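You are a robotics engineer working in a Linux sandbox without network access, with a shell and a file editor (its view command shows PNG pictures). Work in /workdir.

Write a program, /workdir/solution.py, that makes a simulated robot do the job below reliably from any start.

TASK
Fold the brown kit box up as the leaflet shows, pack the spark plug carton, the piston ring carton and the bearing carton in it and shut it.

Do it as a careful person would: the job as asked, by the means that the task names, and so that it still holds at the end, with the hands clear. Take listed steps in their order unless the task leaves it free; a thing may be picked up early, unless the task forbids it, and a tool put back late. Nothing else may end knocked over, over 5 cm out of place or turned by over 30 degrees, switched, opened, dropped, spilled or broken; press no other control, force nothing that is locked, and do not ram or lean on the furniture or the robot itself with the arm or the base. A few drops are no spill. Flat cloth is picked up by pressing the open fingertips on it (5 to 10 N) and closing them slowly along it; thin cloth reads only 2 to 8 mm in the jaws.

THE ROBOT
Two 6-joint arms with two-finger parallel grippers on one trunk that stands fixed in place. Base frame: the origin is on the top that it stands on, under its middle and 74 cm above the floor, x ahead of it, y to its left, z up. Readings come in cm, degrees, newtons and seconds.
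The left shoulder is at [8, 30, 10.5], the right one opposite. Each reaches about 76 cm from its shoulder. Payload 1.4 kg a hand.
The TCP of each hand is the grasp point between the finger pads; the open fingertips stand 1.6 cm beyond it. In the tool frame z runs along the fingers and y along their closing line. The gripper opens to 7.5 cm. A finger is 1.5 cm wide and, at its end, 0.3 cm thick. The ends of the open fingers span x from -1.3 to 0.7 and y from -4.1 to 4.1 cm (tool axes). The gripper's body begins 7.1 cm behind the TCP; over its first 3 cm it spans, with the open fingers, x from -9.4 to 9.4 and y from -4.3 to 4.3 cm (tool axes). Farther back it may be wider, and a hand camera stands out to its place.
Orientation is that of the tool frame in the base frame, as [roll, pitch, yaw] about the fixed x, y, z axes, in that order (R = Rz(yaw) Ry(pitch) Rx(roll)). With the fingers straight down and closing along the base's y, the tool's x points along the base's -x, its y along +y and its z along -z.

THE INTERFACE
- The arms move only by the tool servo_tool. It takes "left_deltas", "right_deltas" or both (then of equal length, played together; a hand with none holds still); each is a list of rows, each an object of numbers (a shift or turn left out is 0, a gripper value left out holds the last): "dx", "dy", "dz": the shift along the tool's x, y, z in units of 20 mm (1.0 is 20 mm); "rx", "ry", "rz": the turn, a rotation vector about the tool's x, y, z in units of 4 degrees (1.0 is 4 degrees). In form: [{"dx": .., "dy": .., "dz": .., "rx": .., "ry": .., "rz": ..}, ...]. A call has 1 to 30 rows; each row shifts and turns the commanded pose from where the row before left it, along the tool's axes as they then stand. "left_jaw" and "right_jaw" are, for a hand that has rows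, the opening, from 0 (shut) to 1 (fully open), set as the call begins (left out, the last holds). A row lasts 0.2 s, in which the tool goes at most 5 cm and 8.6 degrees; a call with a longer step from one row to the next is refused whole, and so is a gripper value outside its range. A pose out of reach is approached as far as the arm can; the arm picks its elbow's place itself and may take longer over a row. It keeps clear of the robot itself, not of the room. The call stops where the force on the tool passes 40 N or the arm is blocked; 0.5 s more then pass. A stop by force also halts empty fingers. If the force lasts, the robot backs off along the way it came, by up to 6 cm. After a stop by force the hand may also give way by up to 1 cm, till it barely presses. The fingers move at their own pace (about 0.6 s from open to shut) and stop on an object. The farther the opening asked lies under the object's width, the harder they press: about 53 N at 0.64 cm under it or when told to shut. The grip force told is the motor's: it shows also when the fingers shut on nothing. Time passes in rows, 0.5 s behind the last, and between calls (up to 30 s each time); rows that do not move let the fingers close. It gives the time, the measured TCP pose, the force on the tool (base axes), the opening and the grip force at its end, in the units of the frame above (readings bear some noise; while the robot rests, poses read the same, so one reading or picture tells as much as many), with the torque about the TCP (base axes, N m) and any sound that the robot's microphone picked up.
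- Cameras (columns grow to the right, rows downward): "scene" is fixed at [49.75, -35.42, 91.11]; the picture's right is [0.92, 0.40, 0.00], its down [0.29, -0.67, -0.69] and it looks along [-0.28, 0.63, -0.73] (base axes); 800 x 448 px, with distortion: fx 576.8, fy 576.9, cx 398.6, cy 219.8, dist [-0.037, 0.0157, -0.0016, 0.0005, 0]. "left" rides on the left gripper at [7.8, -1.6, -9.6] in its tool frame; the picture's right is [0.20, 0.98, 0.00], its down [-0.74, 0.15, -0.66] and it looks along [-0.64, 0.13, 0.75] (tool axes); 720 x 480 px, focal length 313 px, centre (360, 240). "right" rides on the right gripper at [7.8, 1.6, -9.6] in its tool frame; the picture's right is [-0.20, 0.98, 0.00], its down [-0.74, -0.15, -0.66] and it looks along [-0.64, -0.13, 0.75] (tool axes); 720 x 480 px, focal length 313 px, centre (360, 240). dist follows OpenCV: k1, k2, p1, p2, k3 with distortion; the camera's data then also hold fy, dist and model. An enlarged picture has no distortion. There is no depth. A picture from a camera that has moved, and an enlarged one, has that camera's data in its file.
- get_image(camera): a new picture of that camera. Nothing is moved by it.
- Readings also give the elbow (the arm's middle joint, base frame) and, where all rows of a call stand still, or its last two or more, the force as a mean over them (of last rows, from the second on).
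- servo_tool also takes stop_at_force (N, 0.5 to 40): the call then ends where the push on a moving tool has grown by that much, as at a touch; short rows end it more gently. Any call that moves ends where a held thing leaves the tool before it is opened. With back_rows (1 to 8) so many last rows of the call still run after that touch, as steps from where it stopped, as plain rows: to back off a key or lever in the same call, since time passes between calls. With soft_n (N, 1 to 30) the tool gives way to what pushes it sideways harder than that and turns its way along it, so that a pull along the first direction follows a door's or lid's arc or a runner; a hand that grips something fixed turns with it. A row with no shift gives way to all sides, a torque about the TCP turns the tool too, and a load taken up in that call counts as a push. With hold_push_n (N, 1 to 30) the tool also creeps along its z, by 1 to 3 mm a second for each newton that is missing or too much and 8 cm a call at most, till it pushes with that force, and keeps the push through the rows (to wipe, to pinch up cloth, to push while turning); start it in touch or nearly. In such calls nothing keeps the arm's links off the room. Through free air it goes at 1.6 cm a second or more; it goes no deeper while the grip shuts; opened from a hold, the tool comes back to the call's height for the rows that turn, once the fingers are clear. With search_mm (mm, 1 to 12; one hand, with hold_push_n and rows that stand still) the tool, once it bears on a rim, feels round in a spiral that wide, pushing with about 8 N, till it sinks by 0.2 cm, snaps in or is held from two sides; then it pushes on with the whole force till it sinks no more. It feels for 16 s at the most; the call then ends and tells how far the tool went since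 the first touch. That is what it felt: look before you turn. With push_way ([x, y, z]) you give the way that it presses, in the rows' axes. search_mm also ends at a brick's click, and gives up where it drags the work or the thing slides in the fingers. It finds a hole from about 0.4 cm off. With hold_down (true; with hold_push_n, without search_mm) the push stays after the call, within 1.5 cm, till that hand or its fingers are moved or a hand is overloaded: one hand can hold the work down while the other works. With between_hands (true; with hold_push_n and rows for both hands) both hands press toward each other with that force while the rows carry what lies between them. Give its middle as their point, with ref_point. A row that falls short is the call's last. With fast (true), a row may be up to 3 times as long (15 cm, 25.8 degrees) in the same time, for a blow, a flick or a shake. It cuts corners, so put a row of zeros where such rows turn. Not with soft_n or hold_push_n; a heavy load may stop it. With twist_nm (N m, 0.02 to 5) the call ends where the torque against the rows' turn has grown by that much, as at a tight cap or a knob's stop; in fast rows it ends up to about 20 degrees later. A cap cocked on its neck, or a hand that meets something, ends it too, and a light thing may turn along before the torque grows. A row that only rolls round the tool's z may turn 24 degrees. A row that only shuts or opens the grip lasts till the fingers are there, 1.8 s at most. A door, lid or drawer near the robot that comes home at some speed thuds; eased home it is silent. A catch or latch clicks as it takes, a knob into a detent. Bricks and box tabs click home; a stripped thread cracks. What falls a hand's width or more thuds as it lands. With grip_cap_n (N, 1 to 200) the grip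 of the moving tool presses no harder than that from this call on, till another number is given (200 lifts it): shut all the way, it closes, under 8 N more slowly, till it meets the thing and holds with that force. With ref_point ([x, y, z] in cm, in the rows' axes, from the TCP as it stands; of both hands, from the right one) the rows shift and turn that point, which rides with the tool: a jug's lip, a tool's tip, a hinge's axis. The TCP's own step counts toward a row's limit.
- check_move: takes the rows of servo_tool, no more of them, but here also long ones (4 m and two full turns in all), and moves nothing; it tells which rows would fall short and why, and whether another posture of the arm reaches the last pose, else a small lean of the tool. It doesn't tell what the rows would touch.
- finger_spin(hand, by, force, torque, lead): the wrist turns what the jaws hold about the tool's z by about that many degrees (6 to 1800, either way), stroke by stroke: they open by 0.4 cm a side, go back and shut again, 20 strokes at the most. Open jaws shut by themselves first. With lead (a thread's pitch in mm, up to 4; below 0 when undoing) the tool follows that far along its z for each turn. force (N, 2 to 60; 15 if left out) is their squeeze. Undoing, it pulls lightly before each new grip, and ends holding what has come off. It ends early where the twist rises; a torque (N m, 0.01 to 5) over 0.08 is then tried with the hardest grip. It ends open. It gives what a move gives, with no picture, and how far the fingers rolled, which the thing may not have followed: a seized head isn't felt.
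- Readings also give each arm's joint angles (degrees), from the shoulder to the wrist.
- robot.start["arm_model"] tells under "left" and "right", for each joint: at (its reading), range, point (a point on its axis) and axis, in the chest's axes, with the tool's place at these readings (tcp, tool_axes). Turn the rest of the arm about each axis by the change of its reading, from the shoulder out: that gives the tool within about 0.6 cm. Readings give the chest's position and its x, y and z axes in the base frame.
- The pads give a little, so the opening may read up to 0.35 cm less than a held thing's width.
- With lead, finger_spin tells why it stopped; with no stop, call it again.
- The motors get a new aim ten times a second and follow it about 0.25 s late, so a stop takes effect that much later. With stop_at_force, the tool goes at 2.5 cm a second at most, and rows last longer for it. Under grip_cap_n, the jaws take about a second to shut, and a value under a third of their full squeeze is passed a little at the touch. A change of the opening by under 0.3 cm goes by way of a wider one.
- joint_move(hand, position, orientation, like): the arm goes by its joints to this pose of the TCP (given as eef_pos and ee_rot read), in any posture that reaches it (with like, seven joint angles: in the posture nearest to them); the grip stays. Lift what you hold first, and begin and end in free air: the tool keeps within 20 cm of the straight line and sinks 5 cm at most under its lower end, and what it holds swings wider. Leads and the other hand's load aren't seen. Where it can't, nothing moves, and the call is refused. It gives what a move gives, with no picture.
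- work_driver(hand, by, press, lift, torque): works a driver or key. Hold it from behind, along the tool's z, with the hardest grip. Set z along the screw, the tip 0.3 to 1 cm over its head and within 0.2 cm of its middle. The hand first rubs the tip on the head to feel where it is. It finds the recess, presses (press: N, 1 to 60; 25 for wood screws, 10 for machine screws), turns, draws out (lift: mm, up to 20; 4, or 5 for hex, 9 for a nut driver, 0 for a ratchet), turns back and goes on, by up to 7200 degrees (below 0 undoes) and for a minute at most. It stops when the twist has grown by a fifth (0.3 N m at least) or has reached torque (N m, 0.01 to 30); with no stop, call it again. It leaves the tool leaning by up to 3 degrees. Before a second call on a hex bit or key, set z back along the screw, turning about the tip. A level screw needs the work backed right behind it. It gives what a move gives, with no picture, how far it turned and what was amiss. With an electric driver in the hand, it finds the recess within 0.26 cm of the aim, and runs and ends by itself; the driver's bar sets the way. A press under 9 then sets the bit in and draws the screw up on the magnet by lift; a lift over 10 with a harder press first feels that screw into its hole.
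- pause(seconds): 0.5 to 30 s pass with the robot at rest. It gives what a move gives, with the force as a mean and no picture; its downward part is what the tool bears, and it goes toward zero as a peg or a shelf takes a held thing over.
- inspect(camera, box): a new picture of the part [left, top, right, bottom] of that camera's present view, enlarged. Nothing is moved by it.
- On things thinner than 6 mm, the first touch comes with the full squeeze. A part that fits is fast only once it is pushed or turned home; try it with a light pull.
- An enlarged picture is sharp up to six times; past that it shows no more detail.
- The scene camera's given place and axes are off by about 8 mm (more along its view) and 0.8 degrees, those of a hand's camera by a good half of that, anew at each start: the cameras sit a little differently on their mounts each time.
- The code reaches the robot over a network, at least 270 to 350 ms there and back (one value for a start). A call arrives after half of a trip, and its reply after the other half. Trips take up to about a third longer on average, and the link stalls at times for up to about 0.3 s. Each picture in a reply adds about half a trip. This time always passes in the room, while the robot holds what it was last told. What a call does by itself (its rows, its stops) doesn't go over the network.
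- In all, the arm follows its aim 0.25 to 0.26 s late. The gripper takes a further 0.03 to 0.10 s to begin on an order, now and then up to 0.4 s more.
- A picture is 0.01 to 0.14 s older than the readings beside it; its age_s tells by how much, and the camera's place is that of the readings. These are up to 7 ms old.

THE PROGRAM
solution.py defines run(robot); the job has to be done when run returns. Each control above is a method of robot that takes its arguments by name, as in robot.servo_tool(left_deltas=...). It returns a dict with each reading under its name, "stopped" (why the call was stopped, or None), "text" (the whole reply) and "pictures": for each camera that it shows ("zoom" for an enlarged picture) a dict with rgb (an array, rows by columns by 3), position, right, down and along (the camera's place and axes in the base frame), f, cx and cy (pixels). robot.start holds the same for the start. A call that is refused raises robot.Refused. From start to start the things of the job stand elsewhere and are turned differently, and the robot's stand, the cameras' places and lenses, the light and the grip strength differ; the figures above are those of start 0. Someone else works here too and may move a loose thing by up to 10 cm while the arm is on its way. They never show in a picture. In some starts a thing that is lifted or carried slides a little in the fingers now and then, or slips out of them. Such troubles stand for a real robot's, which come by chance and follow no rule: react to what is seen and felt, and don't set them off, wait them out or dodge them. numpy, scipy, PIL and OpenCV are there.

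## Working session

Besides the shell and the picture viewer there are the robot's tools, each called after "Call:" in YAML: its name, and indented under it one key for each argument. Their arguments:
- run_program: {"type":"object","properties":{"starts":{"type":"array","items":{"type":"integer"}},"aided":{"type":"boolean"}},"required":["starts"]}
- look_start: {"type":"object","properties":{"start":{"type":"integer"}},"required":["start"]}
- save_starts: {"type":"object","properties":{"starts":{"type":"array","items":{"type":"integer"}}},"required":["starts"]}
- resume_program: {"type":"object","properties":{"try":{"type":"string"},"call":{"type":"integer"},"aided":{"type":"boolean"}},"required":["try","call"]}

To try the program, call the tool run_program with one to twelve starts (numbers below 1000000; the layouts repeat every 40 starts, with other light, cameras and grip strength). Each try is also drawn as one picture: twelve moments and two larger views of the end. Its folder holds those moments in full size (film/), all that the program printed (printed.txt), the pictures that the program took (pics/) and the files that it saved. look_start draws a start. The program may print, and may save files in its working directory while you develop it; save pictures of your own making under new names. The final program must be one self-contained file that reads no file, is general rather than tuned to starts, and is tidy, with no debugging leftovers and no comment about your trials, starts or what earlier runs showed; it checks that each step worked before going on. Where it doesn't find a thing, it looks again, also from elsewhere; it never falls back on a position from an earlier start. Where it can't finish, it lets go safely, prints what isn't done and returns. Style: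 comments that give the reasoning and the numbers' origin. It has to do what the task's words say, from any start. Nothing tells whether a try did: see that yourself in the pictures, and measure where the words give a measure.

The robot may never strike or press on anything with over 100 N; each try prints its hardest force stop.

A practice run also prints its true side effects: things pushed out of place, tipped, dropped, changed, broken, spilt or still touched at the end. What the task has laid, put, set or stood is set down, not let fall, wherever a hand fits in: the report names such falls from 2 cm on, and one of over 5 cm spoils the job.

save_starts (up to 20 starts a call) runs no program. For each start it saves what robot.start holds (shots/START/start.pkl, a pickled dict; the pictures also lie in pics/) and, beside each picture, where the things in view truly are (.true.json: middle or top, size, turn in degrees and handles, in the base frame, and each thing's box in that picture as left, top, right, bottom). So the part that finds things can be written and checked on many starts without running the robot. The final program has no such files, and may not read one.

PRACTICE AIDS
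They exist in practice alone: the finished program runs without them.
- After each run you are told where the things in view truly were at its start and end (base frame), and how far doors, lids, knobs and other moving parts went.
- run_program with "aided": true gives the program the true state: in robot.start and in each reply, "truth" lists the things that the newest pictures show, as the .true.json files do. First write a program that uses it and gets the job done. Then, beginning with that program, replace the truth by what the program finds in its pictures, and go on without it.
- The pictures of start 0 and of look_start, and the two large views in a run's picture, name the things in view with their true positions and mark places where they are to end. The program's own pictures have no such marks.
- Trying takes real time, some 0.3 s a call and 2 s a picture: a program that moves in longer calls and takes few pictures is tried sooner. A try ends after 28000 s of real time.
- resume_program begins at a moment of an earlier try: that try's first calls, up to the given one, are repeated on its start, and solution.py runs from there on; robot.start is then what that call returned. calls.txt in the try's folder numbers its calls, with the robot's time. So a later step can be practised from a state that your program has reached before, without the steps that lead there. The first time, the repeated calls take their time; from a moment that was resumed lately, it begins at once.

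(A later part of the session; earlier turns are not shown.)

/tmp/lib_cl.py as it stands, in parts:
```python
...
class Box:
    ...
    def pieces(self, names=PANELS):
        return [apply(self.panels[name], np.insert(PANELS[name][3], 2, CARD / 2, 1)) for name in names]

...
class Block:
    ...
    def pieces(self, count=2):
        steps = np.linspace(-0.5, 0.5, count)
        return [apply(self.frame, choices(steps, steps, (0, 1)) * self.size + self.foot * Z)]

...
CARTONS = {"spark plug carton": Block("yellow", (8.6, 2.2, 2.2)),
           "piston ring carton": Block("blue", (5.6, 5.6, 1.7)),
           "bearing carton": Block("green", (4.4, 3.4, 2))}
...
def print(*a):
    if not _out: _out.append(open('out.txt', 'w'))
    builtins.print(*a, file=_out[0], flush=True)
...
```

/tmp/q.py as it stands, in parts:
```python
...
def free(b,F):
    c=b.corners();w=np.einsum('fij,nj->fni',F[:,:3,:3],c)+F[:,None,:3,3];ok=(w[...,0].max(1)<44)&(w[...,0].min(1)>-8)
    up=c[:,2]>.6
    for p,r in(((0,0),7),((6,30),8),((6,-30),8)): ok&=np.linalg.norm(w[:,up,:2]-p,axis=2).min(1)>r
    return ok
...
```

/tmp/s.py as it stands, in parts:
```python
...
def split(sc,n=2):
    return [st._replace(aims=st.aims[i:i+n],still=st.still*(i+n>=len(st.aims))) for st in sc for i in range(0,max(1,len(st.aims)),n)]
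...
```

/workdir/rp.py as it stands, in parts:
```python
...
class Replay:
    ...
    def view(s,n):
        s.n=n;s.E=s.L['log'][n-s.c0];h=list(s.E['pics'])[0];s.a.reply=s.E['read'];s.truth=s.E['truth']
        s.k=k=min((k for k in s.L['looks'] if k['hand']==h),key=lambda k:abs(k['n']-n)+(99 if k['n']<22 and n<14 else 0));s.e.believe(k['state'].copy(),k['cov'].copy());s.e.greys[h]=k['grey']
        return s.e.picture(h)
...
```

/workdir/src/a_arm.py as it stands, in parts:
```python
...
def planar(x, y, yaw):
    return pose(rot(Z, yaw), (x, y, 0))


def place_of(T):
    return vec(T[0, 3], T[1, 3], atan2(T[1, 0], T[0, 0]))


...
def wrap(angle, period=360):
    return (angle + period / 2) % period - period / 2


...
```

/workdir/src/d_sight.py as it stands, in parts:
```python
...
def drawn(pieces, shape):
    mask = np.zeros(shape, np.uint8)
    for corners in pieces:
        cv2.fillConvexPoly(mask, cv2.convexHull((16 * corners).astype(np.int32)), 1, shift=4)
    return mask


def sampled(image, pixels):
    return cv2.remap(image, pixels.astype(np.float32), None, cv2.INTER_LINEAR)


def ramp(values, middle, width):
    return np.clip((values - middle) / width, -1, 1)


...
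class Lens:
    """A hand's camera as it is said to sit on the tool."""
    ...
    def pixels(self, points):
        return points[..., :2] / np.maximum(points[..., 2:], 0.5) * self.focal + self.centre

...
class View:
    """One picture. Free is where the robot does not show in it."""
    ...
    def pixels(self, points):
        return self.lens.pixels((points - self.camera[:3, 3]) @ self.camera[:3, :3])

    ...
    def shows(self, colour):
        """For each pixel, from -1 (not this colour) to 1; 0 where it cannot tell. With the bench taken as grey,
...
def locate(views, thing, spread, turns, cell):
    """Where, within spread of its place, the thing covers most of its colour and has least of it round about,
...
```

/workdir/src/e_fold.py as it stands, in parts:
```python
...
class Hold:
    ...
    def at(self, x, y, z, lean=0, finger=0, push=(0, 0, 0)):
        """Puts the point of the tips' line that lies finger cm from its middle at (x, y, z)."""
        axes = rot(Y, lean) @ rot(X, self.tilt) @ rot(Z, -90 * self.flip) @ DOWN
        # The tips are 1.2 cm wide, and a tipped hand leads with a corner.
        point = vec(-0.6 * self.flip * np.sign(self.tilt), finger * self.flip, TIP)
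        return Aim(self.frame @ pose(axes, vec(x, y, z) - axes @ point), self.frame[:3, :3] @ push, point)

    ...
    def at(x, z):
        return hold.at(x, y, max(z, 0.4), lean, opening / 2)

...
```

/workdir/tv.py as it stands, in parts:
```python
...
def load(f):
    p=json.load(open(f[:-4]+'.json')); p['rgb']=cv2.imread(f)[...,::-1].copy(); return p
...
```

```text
truly, at the end (base frame, cm): brown kit box middle [30.7, -0.6, 0.2], turned -167.0 degrees; spares tray middle [24.0, 18.0, 0.5], turned -85.0 degrees; brown kit box back wall middle [32.3, -7.4, 2.8], turned to 87.8 degrees (shut 90.0, open 0.0); brown kit box wall top middle [29.2, 5.8, 5.5], turned to 88.9 degrees (shut 90.0, open 0.0); brown kit box front wall middle [29.2, 6.1, 2.8], turned to 89.5 degrees (shut 90.0, open 0.0); brown kit box lid flap middle [29.4, 5.0, 2.6], turned to 84.6 degrees (shut 90.0, open 0.0); brown kit box lid middle [30.9, -1.3, 5.1], turned to 95.1 degrees (shut 90.0, open 0.0); brown kit box left side middle [39.6, 1.4, 2.8], turned to 91.4 degrees (shut 90.0, open 0.0); brown kit box right side middle [21.9, -2.7, 2.8], turned to 91.3 degrees (shut 90.0, open 0.0)
truly, parts that move: brown kit box inner wall turns from 90 (shut) to 0 (open) degrees: -0 at the start, -0.1 to 109.8 on the way, 90.4 at the end; brown kit box left front ear turns from 90 (shut) to 0 (open) degrees: -0 at the start, -39 to 163.4 on the way, 89.6 at the end; brown kit box wall top turns from 90 (shut) to 0 (open) degrees: -0 at the start, -0.5 to 99.6 on the way, 88.9 at the end; brown kit box front wall turns from 90 (shut) to 0 (open) degrees: -0 at the start, -0.3 to 90.6 on the way, 89.5 at the end; brown kit box left side turns from 90 (shut) to 0 (open) degrees: -0 at the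 start, -0 to 151.1 on the way, 91.4 at the end; brown kit box right front ear turns from 90 (shut) to 0 (open) degrees: -0 at the start, -37.9 to 160.7 on the way, 89.6 at the end; brown kit box right side turns from 90 (shut) to 0 (open) degrees: -0 at the start, -0 to 150.9 on the way, 91.3 at the end; brown kit box right back ear turns from 90 (shut) to 0 (open) degrees: 0 at the start, -38.3 to 161.3 on the way, 90.2 at the end

start 192: the program ran to its end; ended at 1940 s after 747 calls; force stops 2, the hardest at 40 N; side effects: none; picture: runs/065_start192/film.png
truly, at the start (base frame, cm): brown kit box middle [30.3, -31.1, 0.2], turned -165.0 degrees; spark plug carton middle [14.8, -0.2, 1.5], turned 120.0 degrees; brown kit box inside top [30.4, -31.2, 0.3], turned -165.0 degrees; piston ring carton middle [21.5, 3.7, 1.3], turned 120.0 degrees; bearing carton middle [28.8, 7.9, 1.4], turned 120.0 degrees; brown kit box left side middle [41.8, -28.1, 0.2], turned to -0.0 degrees (shut 90.0, open 0.0); brown kit box left back ear middle [44.1, -37.3, 0.2], turned to 0.0 degrees (shut 90.0, open 0.0); brown kit box left front ear middle [39.4, -18.9, 0.2], turned to -0.0 degrees (shut 90.0, open 0.0); brown kit box back wall middle [32.7, -40.3, 0.2], turned to -0.0 degrees (shut 90.0, open 0.0); brown kit box front wall middle [27.9, -21.8, 0.2], turned to -0.0 degrees (shut 90.0, open 0.0); brown kit box wall top middle [27.2, -18.9, 0.2], turned to -0.0 degrees (shut 90.0, open 0.0); brown kit box left lid wing middle [45.4, -46.7, 0.2], turned to 0.0 degrees (shut 90.0, open 0.0); brown kit box inner wall middle [26.5, -16.1, 0.2], turned to 0.0 degrees (shut 90.0, open 0.0); brown kit box lid middle [35.0, -49.1, 0.2], turned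 to 0.0 degrees (shut 90.0, open 0.0); brown kit box right side middle [18.9, -34.0, 0.2], turned to -0.0 degrees (shut 90.0, open 0.0); brown kit box right back ear middle [21.3, -43.2, 0.2], turned to 0.0 degrees (shut 90.0, open 0.0)
truly, at the end (base frame, cm): brown kit box middle [32.9, -15.4, 0.2], turned -163.0 degrees; brown kit box back wall middle [34.9, -22.1, 2.8], turned to 87.9 degrees (shut 90.0, open 0.0); brown kit box lid middle [33.1, -16.1, 5.1], turned to 95.0 degrees (shut 90.0, open 0.0); brown kit box right side middle [24.2, -18.0, 2.8], turned to 91.3 degrees (shut 90.0, open 0.0); brown kit box left side middle [41.6, -12.8, 2.8], turned to 91.4 degrees (shut 90.0, open 0.0); brown kit box wall top middle [31.0, -9.1, 5.5], turned to 90.0 degrees (shut 90.0, open 0.0); brown kit box lid flap middle [31.3, -9.9, 2.6], turned to 84.7 degrees (shut 90.0, open 0.0); brown kit box front wall middle [30.9, -8.8, 2.8], turned to 89.5 degrees (shut 90.0, open 0.0); spares tray middle [21.6, 3.6, 0.5], turned 120.0 degrees
truly, parts that move: brown kit box left side turns from 90 (shut) to 0 (open) degrees: -0 at the start, -0 to 153.1 on the way, 91.4 at the end; brown kit box left back ear turns from 90 (shut) to 0 (open) degrees: 0 at the start, -47 to 168.8 on the way, 91.2 at the end; brown kit box left front ear turns from 90 (shut) to 0 (open) degrees: -0 at the start, -46.6 to 162.5 on the way, 89.6 at the end; brown kit box back wall turns from 90 (shut) to 0 (open) degrees: -0 at the start, -0.9 to 90.6 on the way, 87.9 at the end; brown kit box front wall turns from 90 (shut) to 0 (open) degrees: -0 at the start, -0.4 to 90.6 on the way, 89.5 at the end; brown kit box wall top turns from 90 (shut) to 0 (open) degrees: -0 at the start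, -0 to 103.1 on the way, 90 at the end; brown kit box left lid wing turns from 90 (shut) to 0 (open) degrees: 0 at the start, 0 to 158.7 on the way, 93 at the end; brown kit box inner wall turns from 90 (shut) to 0 (open) degrees: 0 at the start, -0.1 to 109.5 on the way, 89.2 at the end

start 193: the program ran to its end; ended at 2120 s after 852 calls; force stops 0; side effects: none; picture: runs/065_start193/film.png
truly, at the start (base frame, cm): brown kit box middle [18.5, 10.1, 0.2], turned -77.0 degrees; spark plug carton middle [25.9, -36.0, 1.5], turned -171.0 degrees; brown kit box inside top [18.7, 10.1, 0.3], turned -77.0 degrees; piston ring carton middle [24.6, -28.3, 1.3], turned -171.0 degrees; bearing carton middle [23.2, -20.1, 1.4], turned -171.0 degrees; brown kit box left lid wing middle [34.6, 24.7, 0.2], turned to 0.0 degrees (shut 90.0, open 0.0); brown kit box lid flap middle [45.1, 16.1, 0.2], turned to 0.0 degrees (shut 90.0, open 0.0); brown kit box left back ear middle [25.2, 23.7, 0.2], turned to 0.0 degrees (shut 90.0, open 0.0); blue work shorts middle [56.6, -30.1, 3.4], its own corners (two of the hem, then the upper outer ends) [[61.2, -31.1, 0.1], [60.3, -18.2, 0.1], [49.9, -18.3, 0.5], [47.3, -33.1, 0.2]], the middle of its top edge [54.6, -22.5, 0.1], 18% lying open; brown kit box lid middle [36.7, 14.2, 0.2], turned to -0.0 degrees (shut 90.0, open 0.0); spares tray middle [24.5, -27.9, 0.5], turned -171.0 degrees; brown kit box back wall middle [27.9, 12.2, 0.2], turned to -0.0 degrees (shut 90.0, open 0.0); brown kit box left side middle [15.9, 21.6, 0.2], turned to -0.0 degrees (shut 90.0, open 0.0); red work t-shirt middle [56.8, 49.7, 4.4], its own corners (two of the hem, then the upper outer ends) [[66.2, 50.5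, 0.4], [55.8, 47.8, 0.2], [64.9, 62.6, 1.2], [63.7, 43.8, 0.1]], the middle of its top edge [45.8, 52.9, 0.4], 12% lying open; box folding leaflet middle [59.7, 10.0, 13.3], turned -82.0 degrees; brown kit box right lid wing middle [39.4, 3.8, 0.2], turned to 0.0 degrees (shut 90.0, open 0.0)
truly, at the end (base frame, cm): brown kit box inside top [28.9, 1.0, 0.3], turned -13.0 degrees; spares tray middle [23.7, -28.2, 0.5], turned -169.0 degrees; blue work shorts middle [56.6, -30.1, 3.4], its own corners (two of the hem, then the upper outer ends) [[61.2, -31.1, 0.1], [60.3, -18.2, 0.1], [49.9, -18.3, 0.5], [47.3, -33.1, 0.2]], the middle of its top edge [54.6, -22.5, 0.1], 18% lying open; brown kit box back wall middle [30.4, 7.7, 2.8], turned to 87.8 degrees (shut 90.0, open 0.0); red work t-shirt middle [56.8, 49.7, 4.4], its own corners (two of the hem, then the upper outer ends) [[66.2, 50.5, 0.4], [55.8, 47.8, 0.2], [64.9, 62.6, 1.2], [63.7, 43.8, 0.1]], the middle of its top edge [45.8, 52.9, 0.4], 12% lying open; brown kit box wall top middle [27.5, -5.6, 5.5], turned to 88.9 degrees (shut 90.0, open 0.0); brown kit box front wall middle [27.4, -5.9, 2.8], turned to 89.5 degrees (shut 90.0, open 0.0); brown kit box inner wall middle [27.5, -5.2, 2.9], turned to 90.3 degrees (shut 90.0, open 0.0); brown kit box lid flap middle [27.6, -4.8, 2.6], turned to 84.9 degrees (shut 90.0, open 0.0); brown kit box lid middle [29.0, 1.5, 5.1], turned to 94.9 degrees (shut 90.0, open 0.0); brown kit box left lid wing middle [20.6, 3.2, 3.2], turned to 93.2 degrees (shut 90.0, open 0.0); brown kit box right side middle [37.8, -1.1, 2.8], turned to 91.4 degrees (shut 90.0, open 0.0); brown kit box right lid wing middle [37.4, -0.5, 3.2], turned to 92.5 degrees (shut 90.0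, open 0.0); brown kit box left side middle [20.0, 2.8, 2.8], turned to 91.3 degrees (shut 90.0, open 0.0); box folding leaflet middle [59.7, 10.0, 13.3], turned -82.0 degrees
truly, parts that move: brown kit box left lid wing turns from 90 (shut) to 0 (open) degrees: 0 at the start, 0 to 156.2 on the way, 93.2 at the end; brown kit box lid flap turns from 90 (shut) to 0 (open) degrees: 0 at the start, 0 to 115.6 on the way, 84.9 at the end; brown kit box left back ear turns from 90 (shut) to 0 (open) degrees: 0 at the start, -41 to 158.9 on the way, 89.6 at the end; brown kit box lid turns from 90 (shut) to 0 (open) degrees: -0 at the start, -1.5 to 94.9 on the way, 94.9 at the end; brown kit box back wall turns from 90 (shut) to 0 (open) degrees: -0 at the start, -1 to 90.5 on the way, 87.8 at the end; brown kit box left side turns from 90 (shut) to 0 (open) degrees: -0 at the start, -0 to 151.6 on the way, 91.3 at the end; brown kit box right lid wing turns from 90 (shut) to 0 (open) degrees: 0 at the start, 0 to 158.4 on the way, 92.5 at the end; brown kit box left front ear turns from 90 (shut) to 0 (open) degrees: -0 at the start, -40.6 to 159.4 on the way, 89.6 at the end
```

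```bash
cd /workdir; cut -c1-170 runs/065_start182/out.txt; echo; grep -E "spot|TROUBLE|==|Backing|errors" runs/065_start180/out.txt | cut -c1-200
```

```text
== 0 find the things and make room call 0 clock 0
16 search [16.6,6.6,-80.4]
28 look l98/218 r97/238 l100/184 r100/181 l97/212 r98/179 [17.6,5.9,-81.5] d[0,-0.3,0.5]
30 spot blue [25.4,-32.9,-193] d[0,-0.6,-1] z 1.3 0
32 spot black NONE  z 0.5 0
34 spot black [25.4,-32.9,-10] d[0.1,-0.3,2] z 0.5 0
38 spot yellow NONE  z 1.5 0
40 spot yellow NONE  z 1.5 0
42 spot yellow NONE  z 1.5 0
60 spot yellow NONE  z 1.5 0
62 spot yellow NONE  z 1.5 0
65 spot yellow NONE  z 1.5 0
67 spot yellow NONE  z 1.5 0
69 spot yellow NONE  z 1.5 0
71 spot yellow NONE  z 1.5 0
73 spot yellow NONE  z 1.5 0
75 spot yellow NONE  z 1.5 0
77 spot yellow NONE  z 1.5 0
TROUBLE the yellow carton is not to be seen
END clock 199 llw=0 lbe=0 lf=0 lid=-0 bw=-0 ls=-0 rbe=0 rlw=0 lfe=-0 fw=-0 wt=-0 iw=-0 rs=-0 rfe=-0

== 0 find the things and make room call 0 clock 0
30 spot blue [20,57.6,-203] d[-0.9,0.9,-2] z 1.3 0
31 spot black [20.6,57.3,-111.5] d[-0.8,0.7,-0.5] z 0.5 0
34 spot yellow [13,60.2,-110] d[-0.7,0.7,1] z 1.5 0
36 spot blue [20.3,57.2,-291.5] d[-0.7,0.5,-0.5] z 1.3 0
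38 spot green [28.4,54.3,-111.5] d[-0.4,0.5,-0.5] z 1.4 0
errors [-0.1,0.9,0.5,0.9,0.3,-1.4,0.1,-0.2,0.1,0.2,-0.9,-0,-0.1,0.1,0.3,0.4,-0.1,-0.1] [0.2,0.1,0.5,0.8,0.9,1.1,-0.1,0.2,-0,0.1,-0.7,0,-0.2,-0.3,0.6,0,0.2,0.2]
== 1 raise the sides call 63 clock 169
Backing off: stopped in row 11 (left hand): the force on the tool passed its limit at 40 N (the readings are from after the stop); the commanded pose is now the measured one
== 2 fold the ears in call 220 clock 608
== 3 roll the front wall over and lock it call 322 clock 862
== 4 fold the lid's wings and flap call 433 clock 1141
== 5 pack the spark plug carton call 649 clock 1684
651 spot yellow NONE  z 1.5 0
653 spot yellow NONE  z 1.5 0
655 spot yellow NONE  z 1.5 0
673 spot yellow NONE  z 1.5 0
675 spot yellow NONE  z 1.5 0
677 spot yellow NONE  z 1.5 0
679 spot yellow NONE  z 1.5 0
681 spot yellow NONE  z 1.5 0
683 spot yellow NONE  z 1.5 0
685 spot yellow NONE  z 1.5 0
687 spot yellow NONE  z 1.5 0
689 spot yellow NONE  z 1.5 0
TROUBLE the yellow carton is not to be seen
```

```bash
cd /workdir && cat tv.py; cat tset.py; grep -H -E "WRONG|Backing|LOST|TROUBLE" runs/065_start*/out.txt | sed -E 's/runs\/065_start//; s/\/out.txt//; s/the force on the tool passed its limit at//; s/\(the readings.*//' | cut -c1-150
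```

```text
# offline tray maps for final (log-less) runs:  tv.py RUNDIR pic...
import sys,json,glob
exec(''.join(open(f).read() for f in sorted(glob.glob('/workdir/src/[a-d]_*.py'))))
def load(f):
    p=json.load(open(f[:-4]+'.json')); p['rgb']=cv2.imread(f)[...,::-1].copy(); return p
def grey(d,hand): return np.median([bench_colour(load(f)['rgb']) for f in sorted(glob.glob(f'{d}/pics/*_{hand}.png'))[:7]],0)
def view(f,g,opening=3):
    hand=f[:-4].split('_')[-1]; p=load(f); s=SIDE[hand]
    M=camera_pose(dict(position=(7.8,-1.6*s,-9.6),right=(.2*s,.98,0),down=(-.74,.15*s,-.66),along=(-.64,.13*s,.75)))
    v=View.__new__(View); v.camera=camera_pose(p); v.lens=Lens(p,v.camera@np.linalg.inv(M)); v.rgb=cv2.GaussianBlur(p['rgb'].astype('f4'),(0,0),.8); v.grey=g; v.colours={}; v.hand=hand
    v.free=cv2.erode(v.lens.past_gripper(opening),np.ones((9,9)),borderValue=0); return v
if __name__=='__main__':
    d=sys.argv[1]; rows=[]
    for n in sys.argv[2:]:
        f=glob.glob(f'{d}/pics/{n}_*.png')[0]; h=f[:-4].split('_')[-1]; g=grey(d,h); v=view(f,g)
        b=(v.rgb+3)/v.grey; r,gr,bl=np.moveaxis(b/b.sum(2,keepdims=True),2,0)
        found,_=next(locate([v],TRAY.at((29,31,90)),14,np.arange(-90,91,10),.4)); found,score=next(locate([v],found,1.5,np.arange(-12,13,1.5),.15)); print(n,g,found.place,score)
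        rows.append(np.hstack([v.rgb[...,::-1]]+[np.dstack([127+127*np.clip(m,-1,1)]*3) for m in (v.shows('black'),v.shows('brown'),(gr-1/3)*40)]))
    cv2.imwrite('/workdir/v/a.png',cv2.resize(np.vstack(rows),None,fx=.45,fy=.45,interpolation=cv2.INTER_AREA))
from rp import *
import re,pickle,multiprocessing as mp
def one(d):
    r,st=re.findall(r'\d+',d);R=Replay(str(int(r)),st);o=[]
    spots={int(l.split()[0]) for l in open(d+'/out.txt') if 'spot black' in l}
    ns=[n for n in R.ns if 'spares tray' in R.L['log'][n]['truth']]
    for n in ns:
        if n not in spots and not (n<32 or n>ns[-1]-130): continue
        v=R.view(n); t=TRAY.at(R.true('spares tray'))
        if n<40: t=TRAY.at(place_of(R.L['looks'][-1]['G']@planar(*R.truth['spares tray']['centre'][:2],R.truth['spares tray']['yaw']))); k=[k for k in R.L['looks'] if k['n']>60][0]; s=k['state'].copy(); s[PLAY]=0; R.e.aim_view(v,s)
        vis=sampled(v.free,v.pixels(t.pieces(9)[0])[None])[0].mean()
        if vis>.75 or n in spots: o.append(dict(tag=f'{st}:{n}',file=R.file[n],free=np.packbits(v.free),grey=v.grey,camera=v.camera,lens=vars(v.lens),true=t.place,vis=vis,spot=n in spots))
    return o
S=[]
for d in sorted(glob.glob('runs/058*')+glob.glob('runs/060*')+glob.glob('runs/062*')):
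    try: S+=one(d)
    except Exception as e: print(d,repr(e))
pickle.dump(S,open('x/tset.pkl','wb')); print(len(S),sum(s['spot'] for s in S))
169:Backing off: stopped in row 14 (left hand):  40 N 
169:202 look r92/264 [23,-2.5,74.7] d[-0.6,-1.7,0.5] ls=73(62) WRONG
180:Backing off: stopped in row 11 (left hand):  40 N 
180:433 look l76/433?? l74/374?? l78/353?? [30.5,-1.1,-189.2] d[-0,-0.3,-0.5] fw=95(90) wt=46(82) iw=35(97) lfe=97(90) WRONG
180:605 look r87/577 [25.3,12.7,-157.8] d[-0.1,0,-0.1] rlw=63(92) WRONG
180:TROUBLE the yellow carton is not to be seen
181:Backing off: stopped in row 7 (right hand):  40 N 
181:Backing off: stopped in row 14 (left hand): the arm was blocked; the commanded pose is now the measured one
181:732 look l91/420 [29,-8.4,-373.1] d[0.3,0.1,0.1] bw=86(88) lid=93(94) lf=49(86) rbe=96(90) WRONG
182:TROUBLE the yellow carton is not to be seen
183:201 look l90/267 [23.1,2,108.6] d[-0.8,1.5,0.6] rs=70(61) WRONG
183:Backing off: the box is no longer where it was
183:714 look r90/420 [27,8.2,196.5] d[0.2,-0.1,-0.6] wt=84(90) iw=95(90) bw=87(88) lid=95(95) lf=46(85) lbe=98(90) WRONG
185:677 look r93/418 [28.2,8.5,197] d[0.4,0,-0.5] bw=87(88) lid=94(94) lf=48(85) WRONG
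186:693 look r93/424 [28.4,8.4,195.4] d[0.5,-0.1,-0.5] wt=84(91) iw=95(88) bw=87(88) lid=94(94) lf=46(86) lbe=97(92) WRONG
187:Backing off: stopped in row 11 (right hand):  40 N 
187:420 look l82/427 [30.3,0.1,172.6] d[0.1,-0.1,0.8] wt=60(53) rs=66(90) WRONG
187:444 look l87/438?? l66/385?? l63/287?? [30.1,0.2,172] d[-0,0.2,0.2] fw=89(90) wt=88(70) iw=92(108) lfe=97(90) rs=70(90) rfe=95(90) WRONG
187:Backing off: the box is no longer where it was
187:758 look r91/417 [26.8,8.1,196.9] d[0.2,0.1,0.1] lid=95(95) lf=63(85) WRONG
189:548 look r88/575 [24.4,10.5,204.4] d[0.1,-0,-0.2] wt=84(78) iw=95(101) rlw=62(92) WRONG
189:705 look r90/414? r86/426 [28.1,8.1,197.1] d[0.3,-0.1,-0.4] wt=84(92) iw=95(87) bw=81(88) lid=94(94) lf=48(86) WRONG
190:195 look r75/179 [23.7,-0.7,74.8] d[-0.2,-1.5,-0.9] ls=73(60) WRONG
190:739 look r94/419 [28.6,7.1,193.7] d[0.4,-0.3,-1] bw=88(88) lid=94(95) lf=47(85) WRONG
192:Backing off: stopped in row 1 (left hand):  40 N 
192:Backing off: stopped in row 3 (left hand):  40 N 
192:726 look r91/416 [28.6,7,-164.1] d[0.4,0,-0.5] wt=84(90) iw=95(89) bw=87(88) lid=95(95) lf=48(85) WRONG
193:Backing off: the box is no longer where it was
193:832 look l91/392? l97/318 [28.2,-6.6,-12.4] d[0,0.4,0.5] bw=88(88) lid=94(95) lf=46(85) WRONG
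```

```bash
cd /workdir && cat rp.py; cat > cset.py <<'E'
# carton data set: all spot views of cartons with truth
from rp import *
import re,pickle
NM=dict(yellow='spark plug carton',blue='piston ring carton',green='bearing carton')
def one(d):
    r,st=re.findall(r'\d+',d);R=Replay(str(int(r)),st);o=[]
    sp={}
    for l in open(d+'/out.txt'):
        if ' spot ' in l and 'black' not in l: sp[int(l.split()[0])]=(l.split()[2],'NONE' not in l)
    for n in R.ns:
        if n not in sp: continue
        c,ok=sp[n]; T=R.L['log'][n]['truth']
        if NM[c] not in T: continue
        v=R.view(n); G=R.L['looks'][-1]['G']
        tr={k:(place_of(G@planar(*T[m]['centre'][:2],T[m]['yaw'])),T[m]['centre'][2],T[m].get('tilt',0)) for k,m in NM.items() if m in T}
        o.append(dict(tag=f'{r}:{st}:{n}',file=R.file[n],free=np.packbits(v.free),grey=v.grey,camera=v.camera,lens=vars(v.lens),true=tr,colour=c,ok=ok))
    return o
S=[]
for d in sorted(sum((glob.glob(f'runs/0{r}_*') for r in sys.argv[1:]),[])):
    try: S+=one(d)
    except Exception as e: print(d,repr(e))
pickle.dump(S,open('x/cset.pkl','wb')); print(len(S),Counter((s['colour'],s['ok']) for s in S))
E
time python3 cset.py 58 60 62 65
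```

```text
from cl import *
globals().update({k:v for k,v in lib().items() if not k.startswith('__') and k!='print'})
class Replay:
    def __init__(s,r,st):
        s.d,L=load(r,st);s.L=L;s.c0=L['call'];fs=sorted(f for f in glob.glob(s.d+'/pics/*.png') if 'scene' not in f and '/000_' not in f)
        fs.sort(key=lambda f:int(f.split('/')[-1].split('_')[0]))
        s.ns=[n+s.c0 for n,e in enumerate(L['log']) if n and e['pics'] and 'scene' not in e['pics']];s.file=dict(zip(s.ns,fs[-len(s.ns):]))
        s.start=dict(L['log'][0]['read'],pictures={h:dict(rgb=np.zeros((480,720,3)),f=313,cx=360,cy=240,position=(0,0,0),right=X,down=Y,along=Z) for h in HANDS})
        s.a=Arms(s);s.e=Eyes(s.a);s.e.first_pictures={h:[0]*7 for h in HANDS}
        for h in HANDS: vars(s.e.lenses[h]).update(L['lenses'][h])
    def get_image(s,camera): return dict(pictures={camera:dict(s.E['pics'][camera],rgb=cv2.imread(s.file[s.n])[...,::-1])})
    def view(s,n):
        s.n=n;s.E=s.L['log'][n-s.c0];h=list(s.E['pics'])[0];s.a.reply=s.E['read'];s.truth=s.E['truth']
        s.k=k=min((k for k in s.L['looks'] if k['hand']==h),key=lambda k:abs(k['n']-n)+(99 if k['n']<22 and n<14 else 0));s.e.believe(k['state'].copy(),k['cov'].copy());s.e.greys[h]=k['grey']
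        return s.e.picture(h)
    def true(s,name):
        for e in s.L['log'][s.n-s.c0::-1]+s.L['log']:
            if name in e['truth']: t=e['truth'][name];return t['now'] if name in FOLDS else place_of(s.k['G']@planar(*t['centre'][:2],t['yaw']))
    def box(s): return Box(s.true('brown kit box'),{n:s.true(n) for n in FOLDS})
def draw(v,b,tag=''):
    im=np.ascontiguousarray(v.rgb[...,::-1].astype('u1'))
    if b:
        *_,px,n=v.edges_of(b)
        if len(px):
            off,c=v.nearest_edges(px,n,3)
            for p,k in zip(px,c*(abs(off)<2.1)): cv2.circle(im,p.round().astype(int).tolist(),2,(0,200,0) if k>.5 else (0,0,255),-1)
    cv2.putText(im,tag,(5,470),0,1,(0,255,255),2);return im
def show(ims,cols=3,sc=.6):
    ims=ims+[ims[0]*0]*(-len(ims)%cols);cv2.imwrite('/workdir/v/a.png',cv2.resize(np.vstack([np.hstack(ims[i:i+cols]) for i in range(0,len(ims),cols)]),None,fx=sc,fy=sc,interpolation=cv2.INTER_AREA))
if __name__=='__main__':
    ims=[]
    for a in sys.argv[1:]:
        r,st,*ns=a.split(':');R=Replay(r,st)
        for n in ns: n=min(m for m in R.ns if m>=int(n));ims.append(draw(R.view(n),None,f'{st}:{n}'))
    show(ims,min(3,len(ims)))
596 Counter({('blue', True): 198, ('green', True): 169, ('yellow', True): 166, ('yellow', False): 50, ('green', False): 7, ('blue', False): 6})
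real	0m47.889s
user	0m46.084s
sys	0m1.521s
```

```bash
cd /workdir && cat > cv.py <<'E'
import pickle
from tv import *
S=pickle.load(open('x/cset.pkl','rb')); BY={s['tag']:s for s in S}; CART={c.colour:c for c in CARTONS.values()}
def mk(s):
    v=View.__new__(View); v.lens=Lens.__new__(Lens); vars(v.lens).update(s['lens']); v.camera=s['camera']; v.grey=s['grey']; v.colours={}
    v.free=np.unpackbits(s['free']).reshape(480,720); v.rgb=cv2.GaussianBlur(cv2.imread(s['file'])[...,::-1].astype('f4'),(0,0),.8); return v
if __name__=='__main__':
    rows=[]
    for t in sys.argv[1:]:
        s=BY[t];v=mk(s);c=s['colour'];b=CART[c].at(s['true'][c][0]);m=drawn([v.pixels(b.pieces()[0])],(480,720))
        f,_=next(locate([v],b,3,np.arange(-30,31,10),.4));f,sc=next(locate([v],f,1.5,np.arange(-12,13,1.5),.15))
        px=v.rgb[cv2.erode(m,np.ones((7,7)))>0];print(t,'grey',s['grey'].round(2),'score %.2f free %.2f'%(sc,v.free[m>0].mean()),np.percentile(px,(25,75),axis=0).round().tolist() if len(px) else '')
        im=v.rgb[...,::-1].astype('u1').copy();mp=np.dstack([127+127*v.shows(c)]*3).astype('u1')
        cv2.drawContours(mp,cv2.findContours(m,0,1)[0],-1,(0,0,255),1);cv2.putText(im,t,(5,470),0,1,(0,255,255),2);rows.append(np.hstack([im,mp]))
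    rows+=[rows[0]*0]*(len(rows)%2)
    cv2.imwrite('v/a.png',cv2.resize(np.vstack([np.hstack(rows[i:i+2]) for i in range(0,len(rows),2)]),None,fx=.5,fy=.5,interpolation=cv2.INTER_AREA))
E
python3 cv.py 65:182:38 65:182:40 65:182:42 65:180:651 65:180:653 65:180:655; python3 -c "
from cv import *
print([s['tag']+s['colour'][0] for s in S if not s['ok']])"
```

```text
['058:45:653y', '058:50:679y', '058:50:704y', '058:56:26y', '058:56:28y', '058:56:30y', '058:56:44y', '058:56:46y', '058:56:48y', '058:56:50y', '058:56:52y', '058:56:54y', '058:56:56y', '058:56:58y', '058:56:60y', '058:60:26y', '058:60:28y', '058:60:30y', '058:61:776y', '060:62:697y', '060:73:627y', '060:73:650y', '062:129:784g', '062:69:700b', '062:69:702b', '062:69:704b', '062:72:785g', '062:72:787g', '062:72:789g', '062:80:604y', '062:80:606y', '062:80:608y', '062:80:674b', '062:80:676b', '062:80:678b', '062:80:739g', '062:80:741g', '062:80:743g', '062:87:749y', '065:180:651y', '065:180:653y', '065:180:655y', '065:180:673y', '065:180:675y', '065:180:677y', '065:180:679y', '065:180:681y', '065:180:683y', '065:180:685y', '065:180:687y', '065:180:689y', '065:182:38y', '065:182:40y', '065:182:42y', '065:182:60y', '065:182:62y', '065:182:65y', '065:182:67y', '065:182:69y', '065:182:71y', '065:182:73y', '065:182:75y', '065:182:77y']Traceback (most recent call last):
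  File "/workdir/cv.py", line 10, in <module>
    s=BY[t];v=mk(s);c=s['colour'];b=CART[c].at(s['true'][c][0]);m=drawn([v.pixels(b.pieces()[0])],(480,720))
      ~~^^^
KeyError: '65:182:38'
```

View /workdir/v/a.png

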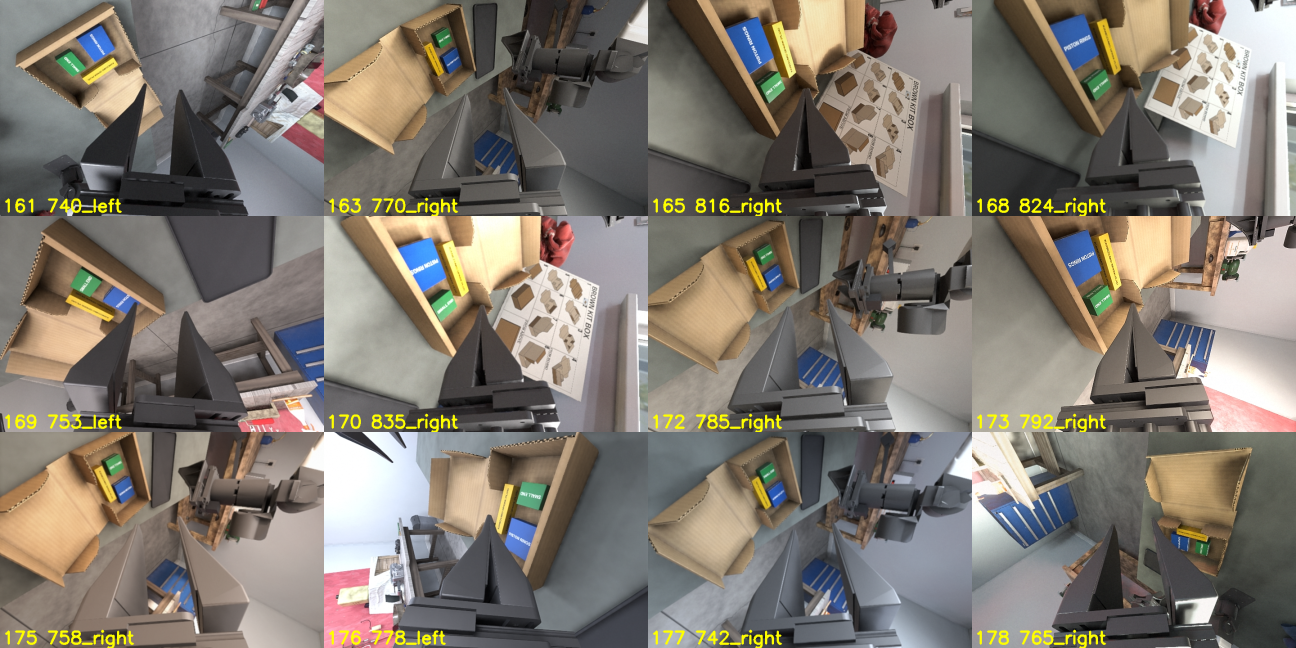

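```bash
cd /workdir && python3 cv.py 065:182:38 065:182:40 065:182:42 065:180:651 065:180:653 065:180:655
```

```text
065:182:38 grey [1.03 1.02 0.95] score -0.32 free 1.00 [[212.0, 206.0, 163.0], [227.0, 232.0, 202.0]]
065:182:40 grey [1.03 1.02 0.95] score -0.18 free 1.00 [[167.0, 128.0, 46.0], [221.0, 226.0, 206.0]]
065:182:42 grey [1.03 1.02 0.95] score 0.36 free 1.00 [[81.0, 60.0, 14.0], [208.0, 212.0, 179.0]]
065:180:651 grey [1.   1.01 0.99] score 0.23 free 1.00 [[122.0, 91.0, 27.0], [251.0, 250.0, 196.0]]
065:180:653 grey [1.   1.01 0.99] score -0.12 free 1.00 [[118.0, 86.0, 25.0], [248.0, 248.0, 212.0]]
065:180:655 grey [1.   1.01 0.99] score 0.34 free 1.00 [[241.0, 237.0, 169.0], [244.0, 245.0, 182.0]]
```

View /workdir/v/a.png

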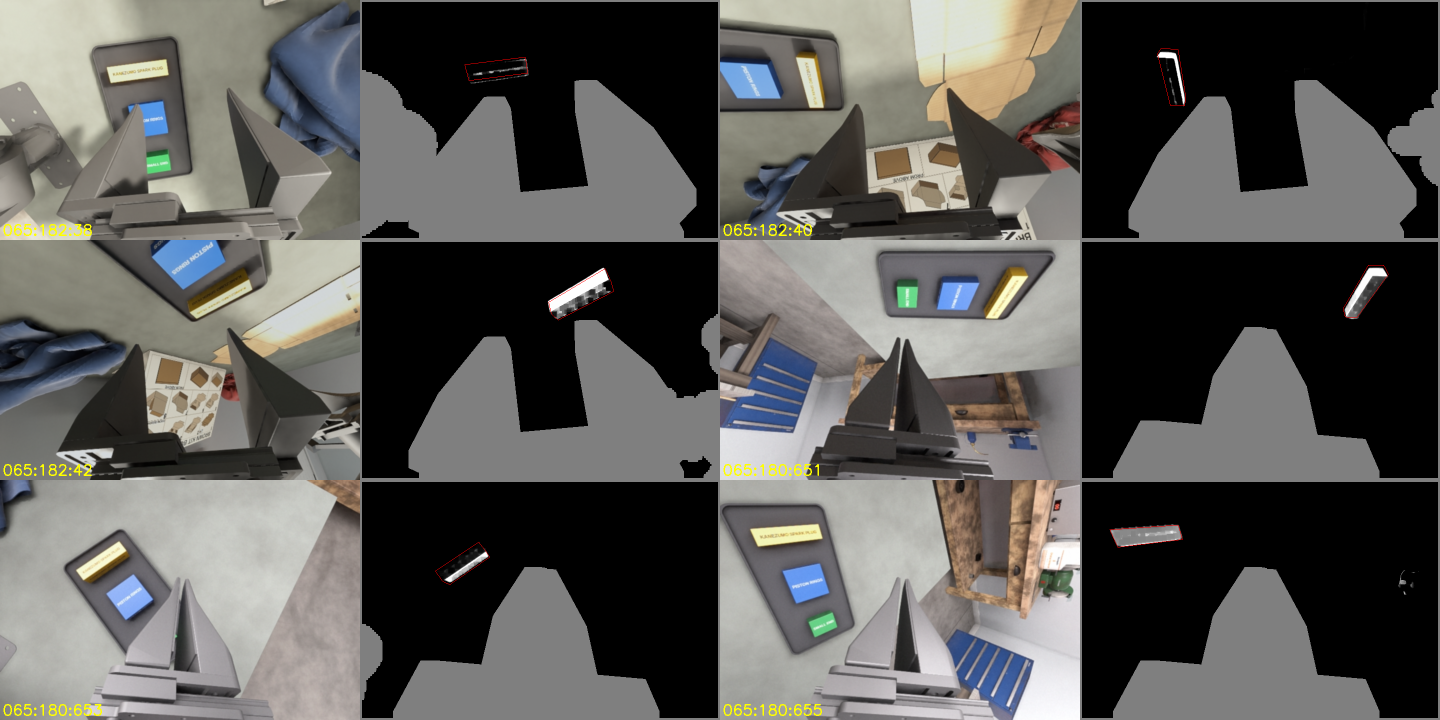

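Call:
save_starts:
  starts: [1000,1001,1002,1003,1004,1005,1006,1007,1008,1009,1010,1011,1012,1013,1014,1015,1016,1017,1018,1019]

```text
shots/1000: start.pkl, pics/000_scene.true.json, pics/000_right.true.json, pics/000_left.true.json
shots/1001: start.pkl, pics/000_scene.true.json, pics/000_right.true.json, pics/000_left.true.json
shots/1002: start.pkl, pics/000_scene.true.json, pics/000_right.true.json, pics/000_left.true.json
shots/1003: start.pkl, pics/000_scene.true.json, pics/000_right.true.json, pics/000_left.true.json
shots/1004: start.pkl, pics/000_scene.true.json, pics/000_right.true.json, pics/000_left.true.json
shots/1005: start.pkl, pics/000_scene.true.json, pics/000_right.true.json, pics/000_left.true.json
shots/1006: start.pkl, pics/000_scene.true.json, pics/000_right.true.json, pics/000_left.true.json
shots/1007: start.pkl, pics/000_scene.true.json, pics/000_right.true.json, pics/000_left.true.json
shots/1008: start.pkl, pics/000_scene.true.json, pics/000_right.true.json, pics/000_left.true.json
shots/1009: start.pkl, pics/000_scene.true.json, pics/000_right.true.json, pics/000_left.true.json
shots/1010: start.pkl, pics/000_scene.true.json, pics/000_right.true.json, pics/000_left.true.json
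shots/1011: start.pkl, pics/000_scene.true.json, pics/000_right.true.json, pics/000_left.true.json
shots/1012: start.pkl, pics/000_scene.true.json, pics/000_right.true.json, pics/000_left.true.json
shots/1013: start.pkl, pics/000_scene.true.json, pics/000_right.true.json, pics/000_left.true.json
shots/1014: start.pkl, pics/000_scene.true.json, pics/000_right.true.json, pics/000_left.true.json
shots/1015: start.pkl, pics/000_scene.true.json, pics/000_right.true.json, pics/000_left.true.json
shots/1016: start.pkl, pics/000_scene.true.json, pics/000_right.true.json, pics/000_left.true.json
shots/1017: start.pkl, pics/000_scene.true.json, pics/000_right.true.json, pics/000_left.true.json
shots/1018: start.pkl, pics/000_scene.true.json, pics/000_right.true.json, pics/000_left.true.json
shots/1019: start.pkl, pics/000_scene.true.json, pics/000_right.true.json, pics/000_left.true.json
```

```bash
cd /workdir; cat > ct.py <<'E'
import multiprocessing as mp
from cv import *
cv2.setNumThreads(1)
def yellow(v,val=.4,lev=.83,red0=-.025,th=.085):
    b=(v.rgb+3)/v.grey; red,green,blue=np.moveaxis(b/b.sum(2,keepdims=True),2,0)
    s=ramp(np.minimum(red,2*green-red)-blue,th,.04); G=v.rgb[...,1]
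    pale=np.minimum(np.minimum(ramp(G/max(G.max(),200),lev,.04),ramp(green-red,red0,.01)),val)
    return np.float32(cv2.morphologyEx(np.maximum(s,pale),cv2.MORPH_CLOSE,np.ones((9,9)))*v.free)
V=[eval('dict(%s)'%a) for a in sys.argv[2:]];C=sys.argv[1]
def one(s):
    v=mk(s);t=CART[C].at(s['true'][C][0]);o=[]
    vis=sampled(v.free,v.pixels(t.pieces(5)[0])[None])[0].mean()
    for k in V:
        v.colours={C:yellow(v,**k)} if k else {}
        f,_=next(locate([v],t.at(t.place+(.5,-.5,3)),2,np.arange(-20,21,10),.4)); f,sc=next(locate([v],f,1.5,np.arange(-12,13,1.5),.15)); d=f.place-t.place
        fa=[a for a,b in itertools.islice(locate([v],t,14,np.arange(-90,90,10),.4),8) if np.hypot(*(a.place-t.place)[:2])>6]
        fa=[next(locate([v],a,1.5,np.arange(-12,13,3),.15)) for a in fa[:2]]
        o.append((sc,np.hypot(*d[:2]),abs(wrap(d[2],90)),max([0]+[b for a,b in fa if np.hypot(*(a.place-t.place)[:2])>6]),vis))
    return o
if __name__=='__main__':
    T=[s for s in S if s['colour']==C and not s['tag'].startswith('058:56') or s['tag'].startswith('058:56:2') and C in s['true']]
    with mp.Pool(2) as p: R=np.array(p.map(one,T))
    for k,r in zip(V,R.transpose(1,0,2)):
        m=r[:,4]>.9; ok=r[:,0]>.42
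        print(k,'n',m.sum(),'score',np.percentile(r[m,0],(1,5,25,50)).round(2),'low',[(T[i]['tag'][1:],r[i,0].round(2).item()) for i in np.flatnonzero(m&(r[:,0]<.5))][:12],'err',np.percentile(r[ok&m,1],(50,90,99)).round(2),np.percentile(r[ok&m,2],(50,90,99)).round(1),'false',[(T[i]['tag'][1:],r[i,3].round(2).item(),r[i,0].round(2).item()) for i in np.argsort(-r[:,3])[:5]])
E
time python3 ct.py yellow '' 'val=.4' 'val=.5,lev=.86'; python3 ct.py blue ''; python3 ct.py green ''
```

```text
{} n 163 score [-0.23  0.14  0.77  0.85] low [('58:45:653', 0.15), ('58:50:679', 0.31), ('58:50:704', 0.22), ('58:61:776', 0.09), ('60:62:697', 0.37), ('60:73:627', 0.1), ('60:73:650', 0.23), ('65:180:651', 0.23), ('65:180:653', -0.12), ('65:180:655', 0.34), ('65:182:38', -0.32), ('65:182:40', -0.18)] err [0.3  0.69 1.86] [ 0.   2.  13.7] false [('65:185:37', 0.13, 0.85), ('60:77:614', 0.13, 0.75), ('60:79:660', 0.13, 0.58), ('62:69:679', 0.13, 0.8), ('58:41:642', 0.13, 0.79)]
{'val': 0.4} n 163 score [0.32 0.49 0.78 0.85] low [('58:45:653', 0.49), ('58:50:704', 0.37), ('60:62:697', 0.37), ('60:73:627', 0.1), ('60:73:650', 0.23), ('65:180:653', 0.46), ('65:182:38', 0.47), ('65:182:60', 0.47), ('65:193:756', 0.45)] err [0.3  0.67 1.86] [ 0.   1.7 11.9] false [('60:63:36', 0.35, 0.92), ('65:182:62', 0.33, 0.6), ('58:45:27', 0.32, 0.64), ('65:182:71', 0.32, 0.0), ('65:193:733', 0.32, 0.81)]
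{'val': 0.5, 'lev': 0.86} n 163 score [0.32 0.53 0.78 0.85] low [('58:50:704', 0.4), ('60:62:697', 0.38), ('60:73:627', 0.1), ('60:73:650', 0.23), ('65:193:756', 0.47)] err [0.3  0.68 1.86] [ 0.   2.5 11.9] false [('60:63:36', 0.4, 0.92), ('58:45:27', 0.39, 0.67), ('60:79:635', 0.37, 0.9), ('65:189:36', 0.37, 0.92), ('65:182:62', 0.36, 0.64)]
{} n 198 score [0.54 0.59 0.86 0.9 ] low [] err [0.34 0.74 1.66] [1.  3.  5.5] false [('58:58:28', 0.08, 0.86), ('60:65:30', 0.08, 0.93), ('58:48:29', 0.08, 0.91), ('65:185:31', 0.08, 0.92), ('62:69:38', 0.08, 0.93)]
{} n 169 score [0.51 0.59 0.86 0.92] low [('62:80:739', 0.49)] err [0.27 0.57 1.06] [ 1.5  3.  12.5] false [('62:87:42', 0.14, 0.95), ('60:96:38', 0.13, 0.9), ('60:74:693', 0.13, 0.59), ('58:61:30', 0.13, 0.9), ('58:60:47', 0.13, 0.91)]
real	0m28.897s
user	0m48.918s
sys	0m3.729s
```

```bash
cd /workdir && python3 cv.py 058:50:704 060:62:697 060:73:627 060:73:650 065:193:756 065:182:71
```

```text
058:50:704 grey [0.98 1.   1.01] score 0.21 free 1.00 [[129.0, 88.0, 25.0], [214.0, 218.0, 163.0]]
060:62:697 grey [1.   1.02 0.99] score 0.38 free 1.00 [[158.0, 133.0, 72.0], [225.0, 220.0, 143.0]]
060:73:627 grey [0.99 1.01 1.01] score 0.09 free 1.00 [[95.0, 72.0, 23.0], [202.0, 167.0, 103.0]]
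060:73:650 grey [0.99 1.01 1.01] score 0.22 free 1.00 [[107.0, 71.0, 20.0], [242.0, 211.0, 110.0]]
065:193:756 grey [1.03 0.99 0.98] score 0.44 free 1.00 [[254.0, 253.0, 160.0], [255.0, 255.0, 190.0]]
065:182:71 grey [1.03 1.02 0.95] score 0.02 free 0.00 [[38.0, 35.0, 31.0], [58.0, 55.0, 54.0]]
```

View /workdir/v/a.png

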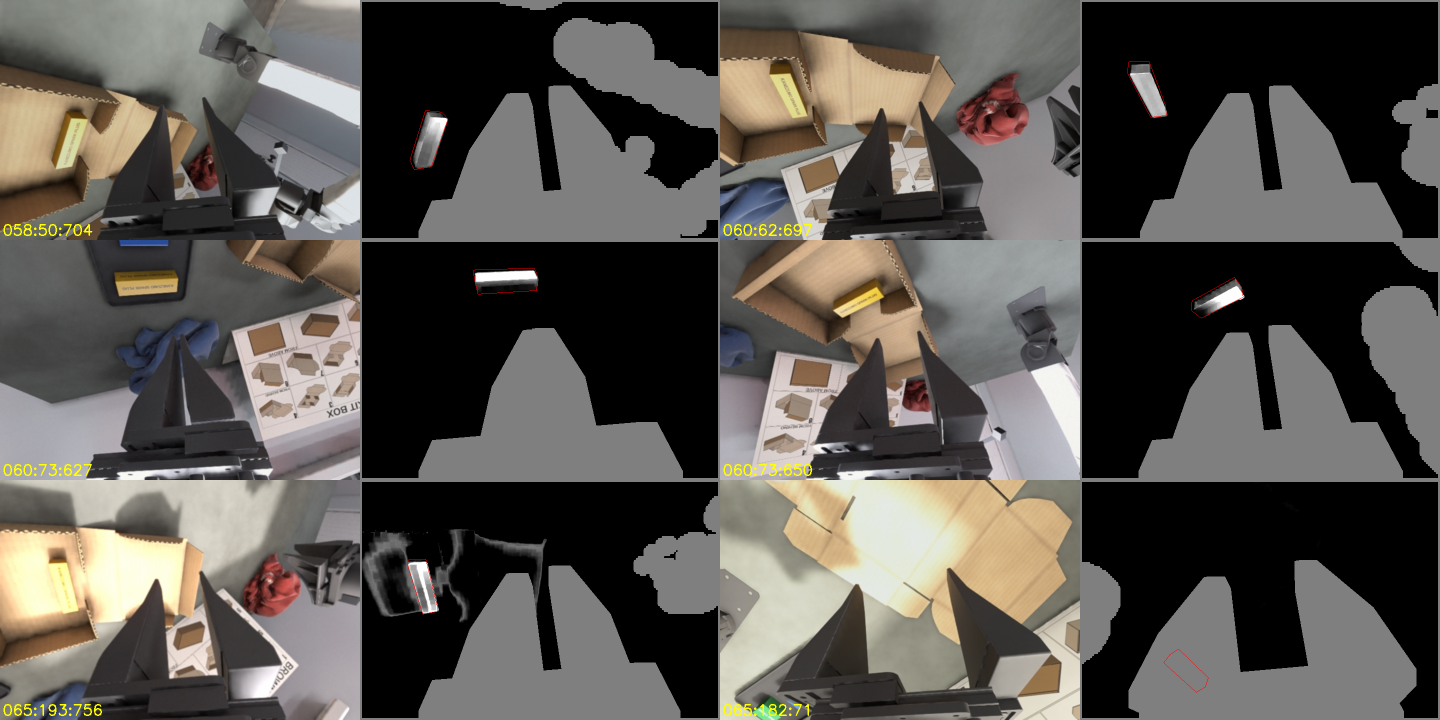

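Call:
save_starts:
  starts: [1020,1021,1022,1024,1026,1028,1029,1031,1033,1034,1035,1036,1037,1038,1039,1040,1041,1042,1044,1046]

```text
shots/1020: start.pkl, pics/000_scene.true.json, pics/000_right.true.json, pics/000_left.true.json
shots/1021: start.pkl, pics/000_scene.true.json, pics/000_right.true.json, pics/000_left.true.json
shots/1022: start.pkl, pics/000_scene.true.json, pics/000_right.true.json, pics/000_left.true.json
shots/1024: start.pkl, pics/000_scene.true.json, pics/000_right.true.json, pics/000_left.true.json
shots/1026: start.pkl, pics/000_scene.true.json, pics/000_right.true.json, pics/000_left.true.json
shots/1028: start.pkl, pics/000_scene.true.json, pics/000_right.true.json, pics/000_left.true.json
shots/1029: start.pkl, pics/000_scene.true.json, pics/000_right.true.json, pics/000_left.true.json
shots/1031: start.pkl, pics/000_scene.true.json, pics/000_right.true.json, pics/000_left.true.json
shots/1033: start.pkl, pics/000_scene.true.json, pics/000_right.true.json, pics/000_left.true.json
shots/1034: start.pkl, pics/000_scene.true.json, pics/000_right.true.json, pics/000_left.true.json
shots/1035: start.pkl, pics/000_scene.true.json, pics/000_right.true.json, pics/000_left.true.json
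shots/1036: start.pkl, pics/000_scene.true.json, pics/000_right.true.json, pics/000_left.true.json
shots/1037: start.pkl, pics/000_scene.true.json, pics/000_right.true.json, pics/000_left.true.json
shots/1038: start.pkl, pics/000_scene.true.json, pics/000_right.true.json, pics/000_left.true.json
shots/1039: start.pkl, pics/000_scene.true.json, pics/000_right.true.json, pics/000_left.true.json
shots/1040: start.pkl, pics/000_scene.true.json, pics/000_right.true.json, pics/000_left.true.json
shots/1041: start.pkl, pics/000_scene.true.json, pics/000_right.true.json, pics/000_left.true.json
shots/1042: start.pkl, pics/000_scene.true.json, pics/000_right.true.json, pics/000_left.true.json
shots/1044: start.pkl, pics/000_scene.true.json, pics/000_right.true.json, pics/000_left.true.json
shots/1046: start.pkl, pics/000_scene.true.json, pics/000_right.true.json, pics/000_left.true.json
```

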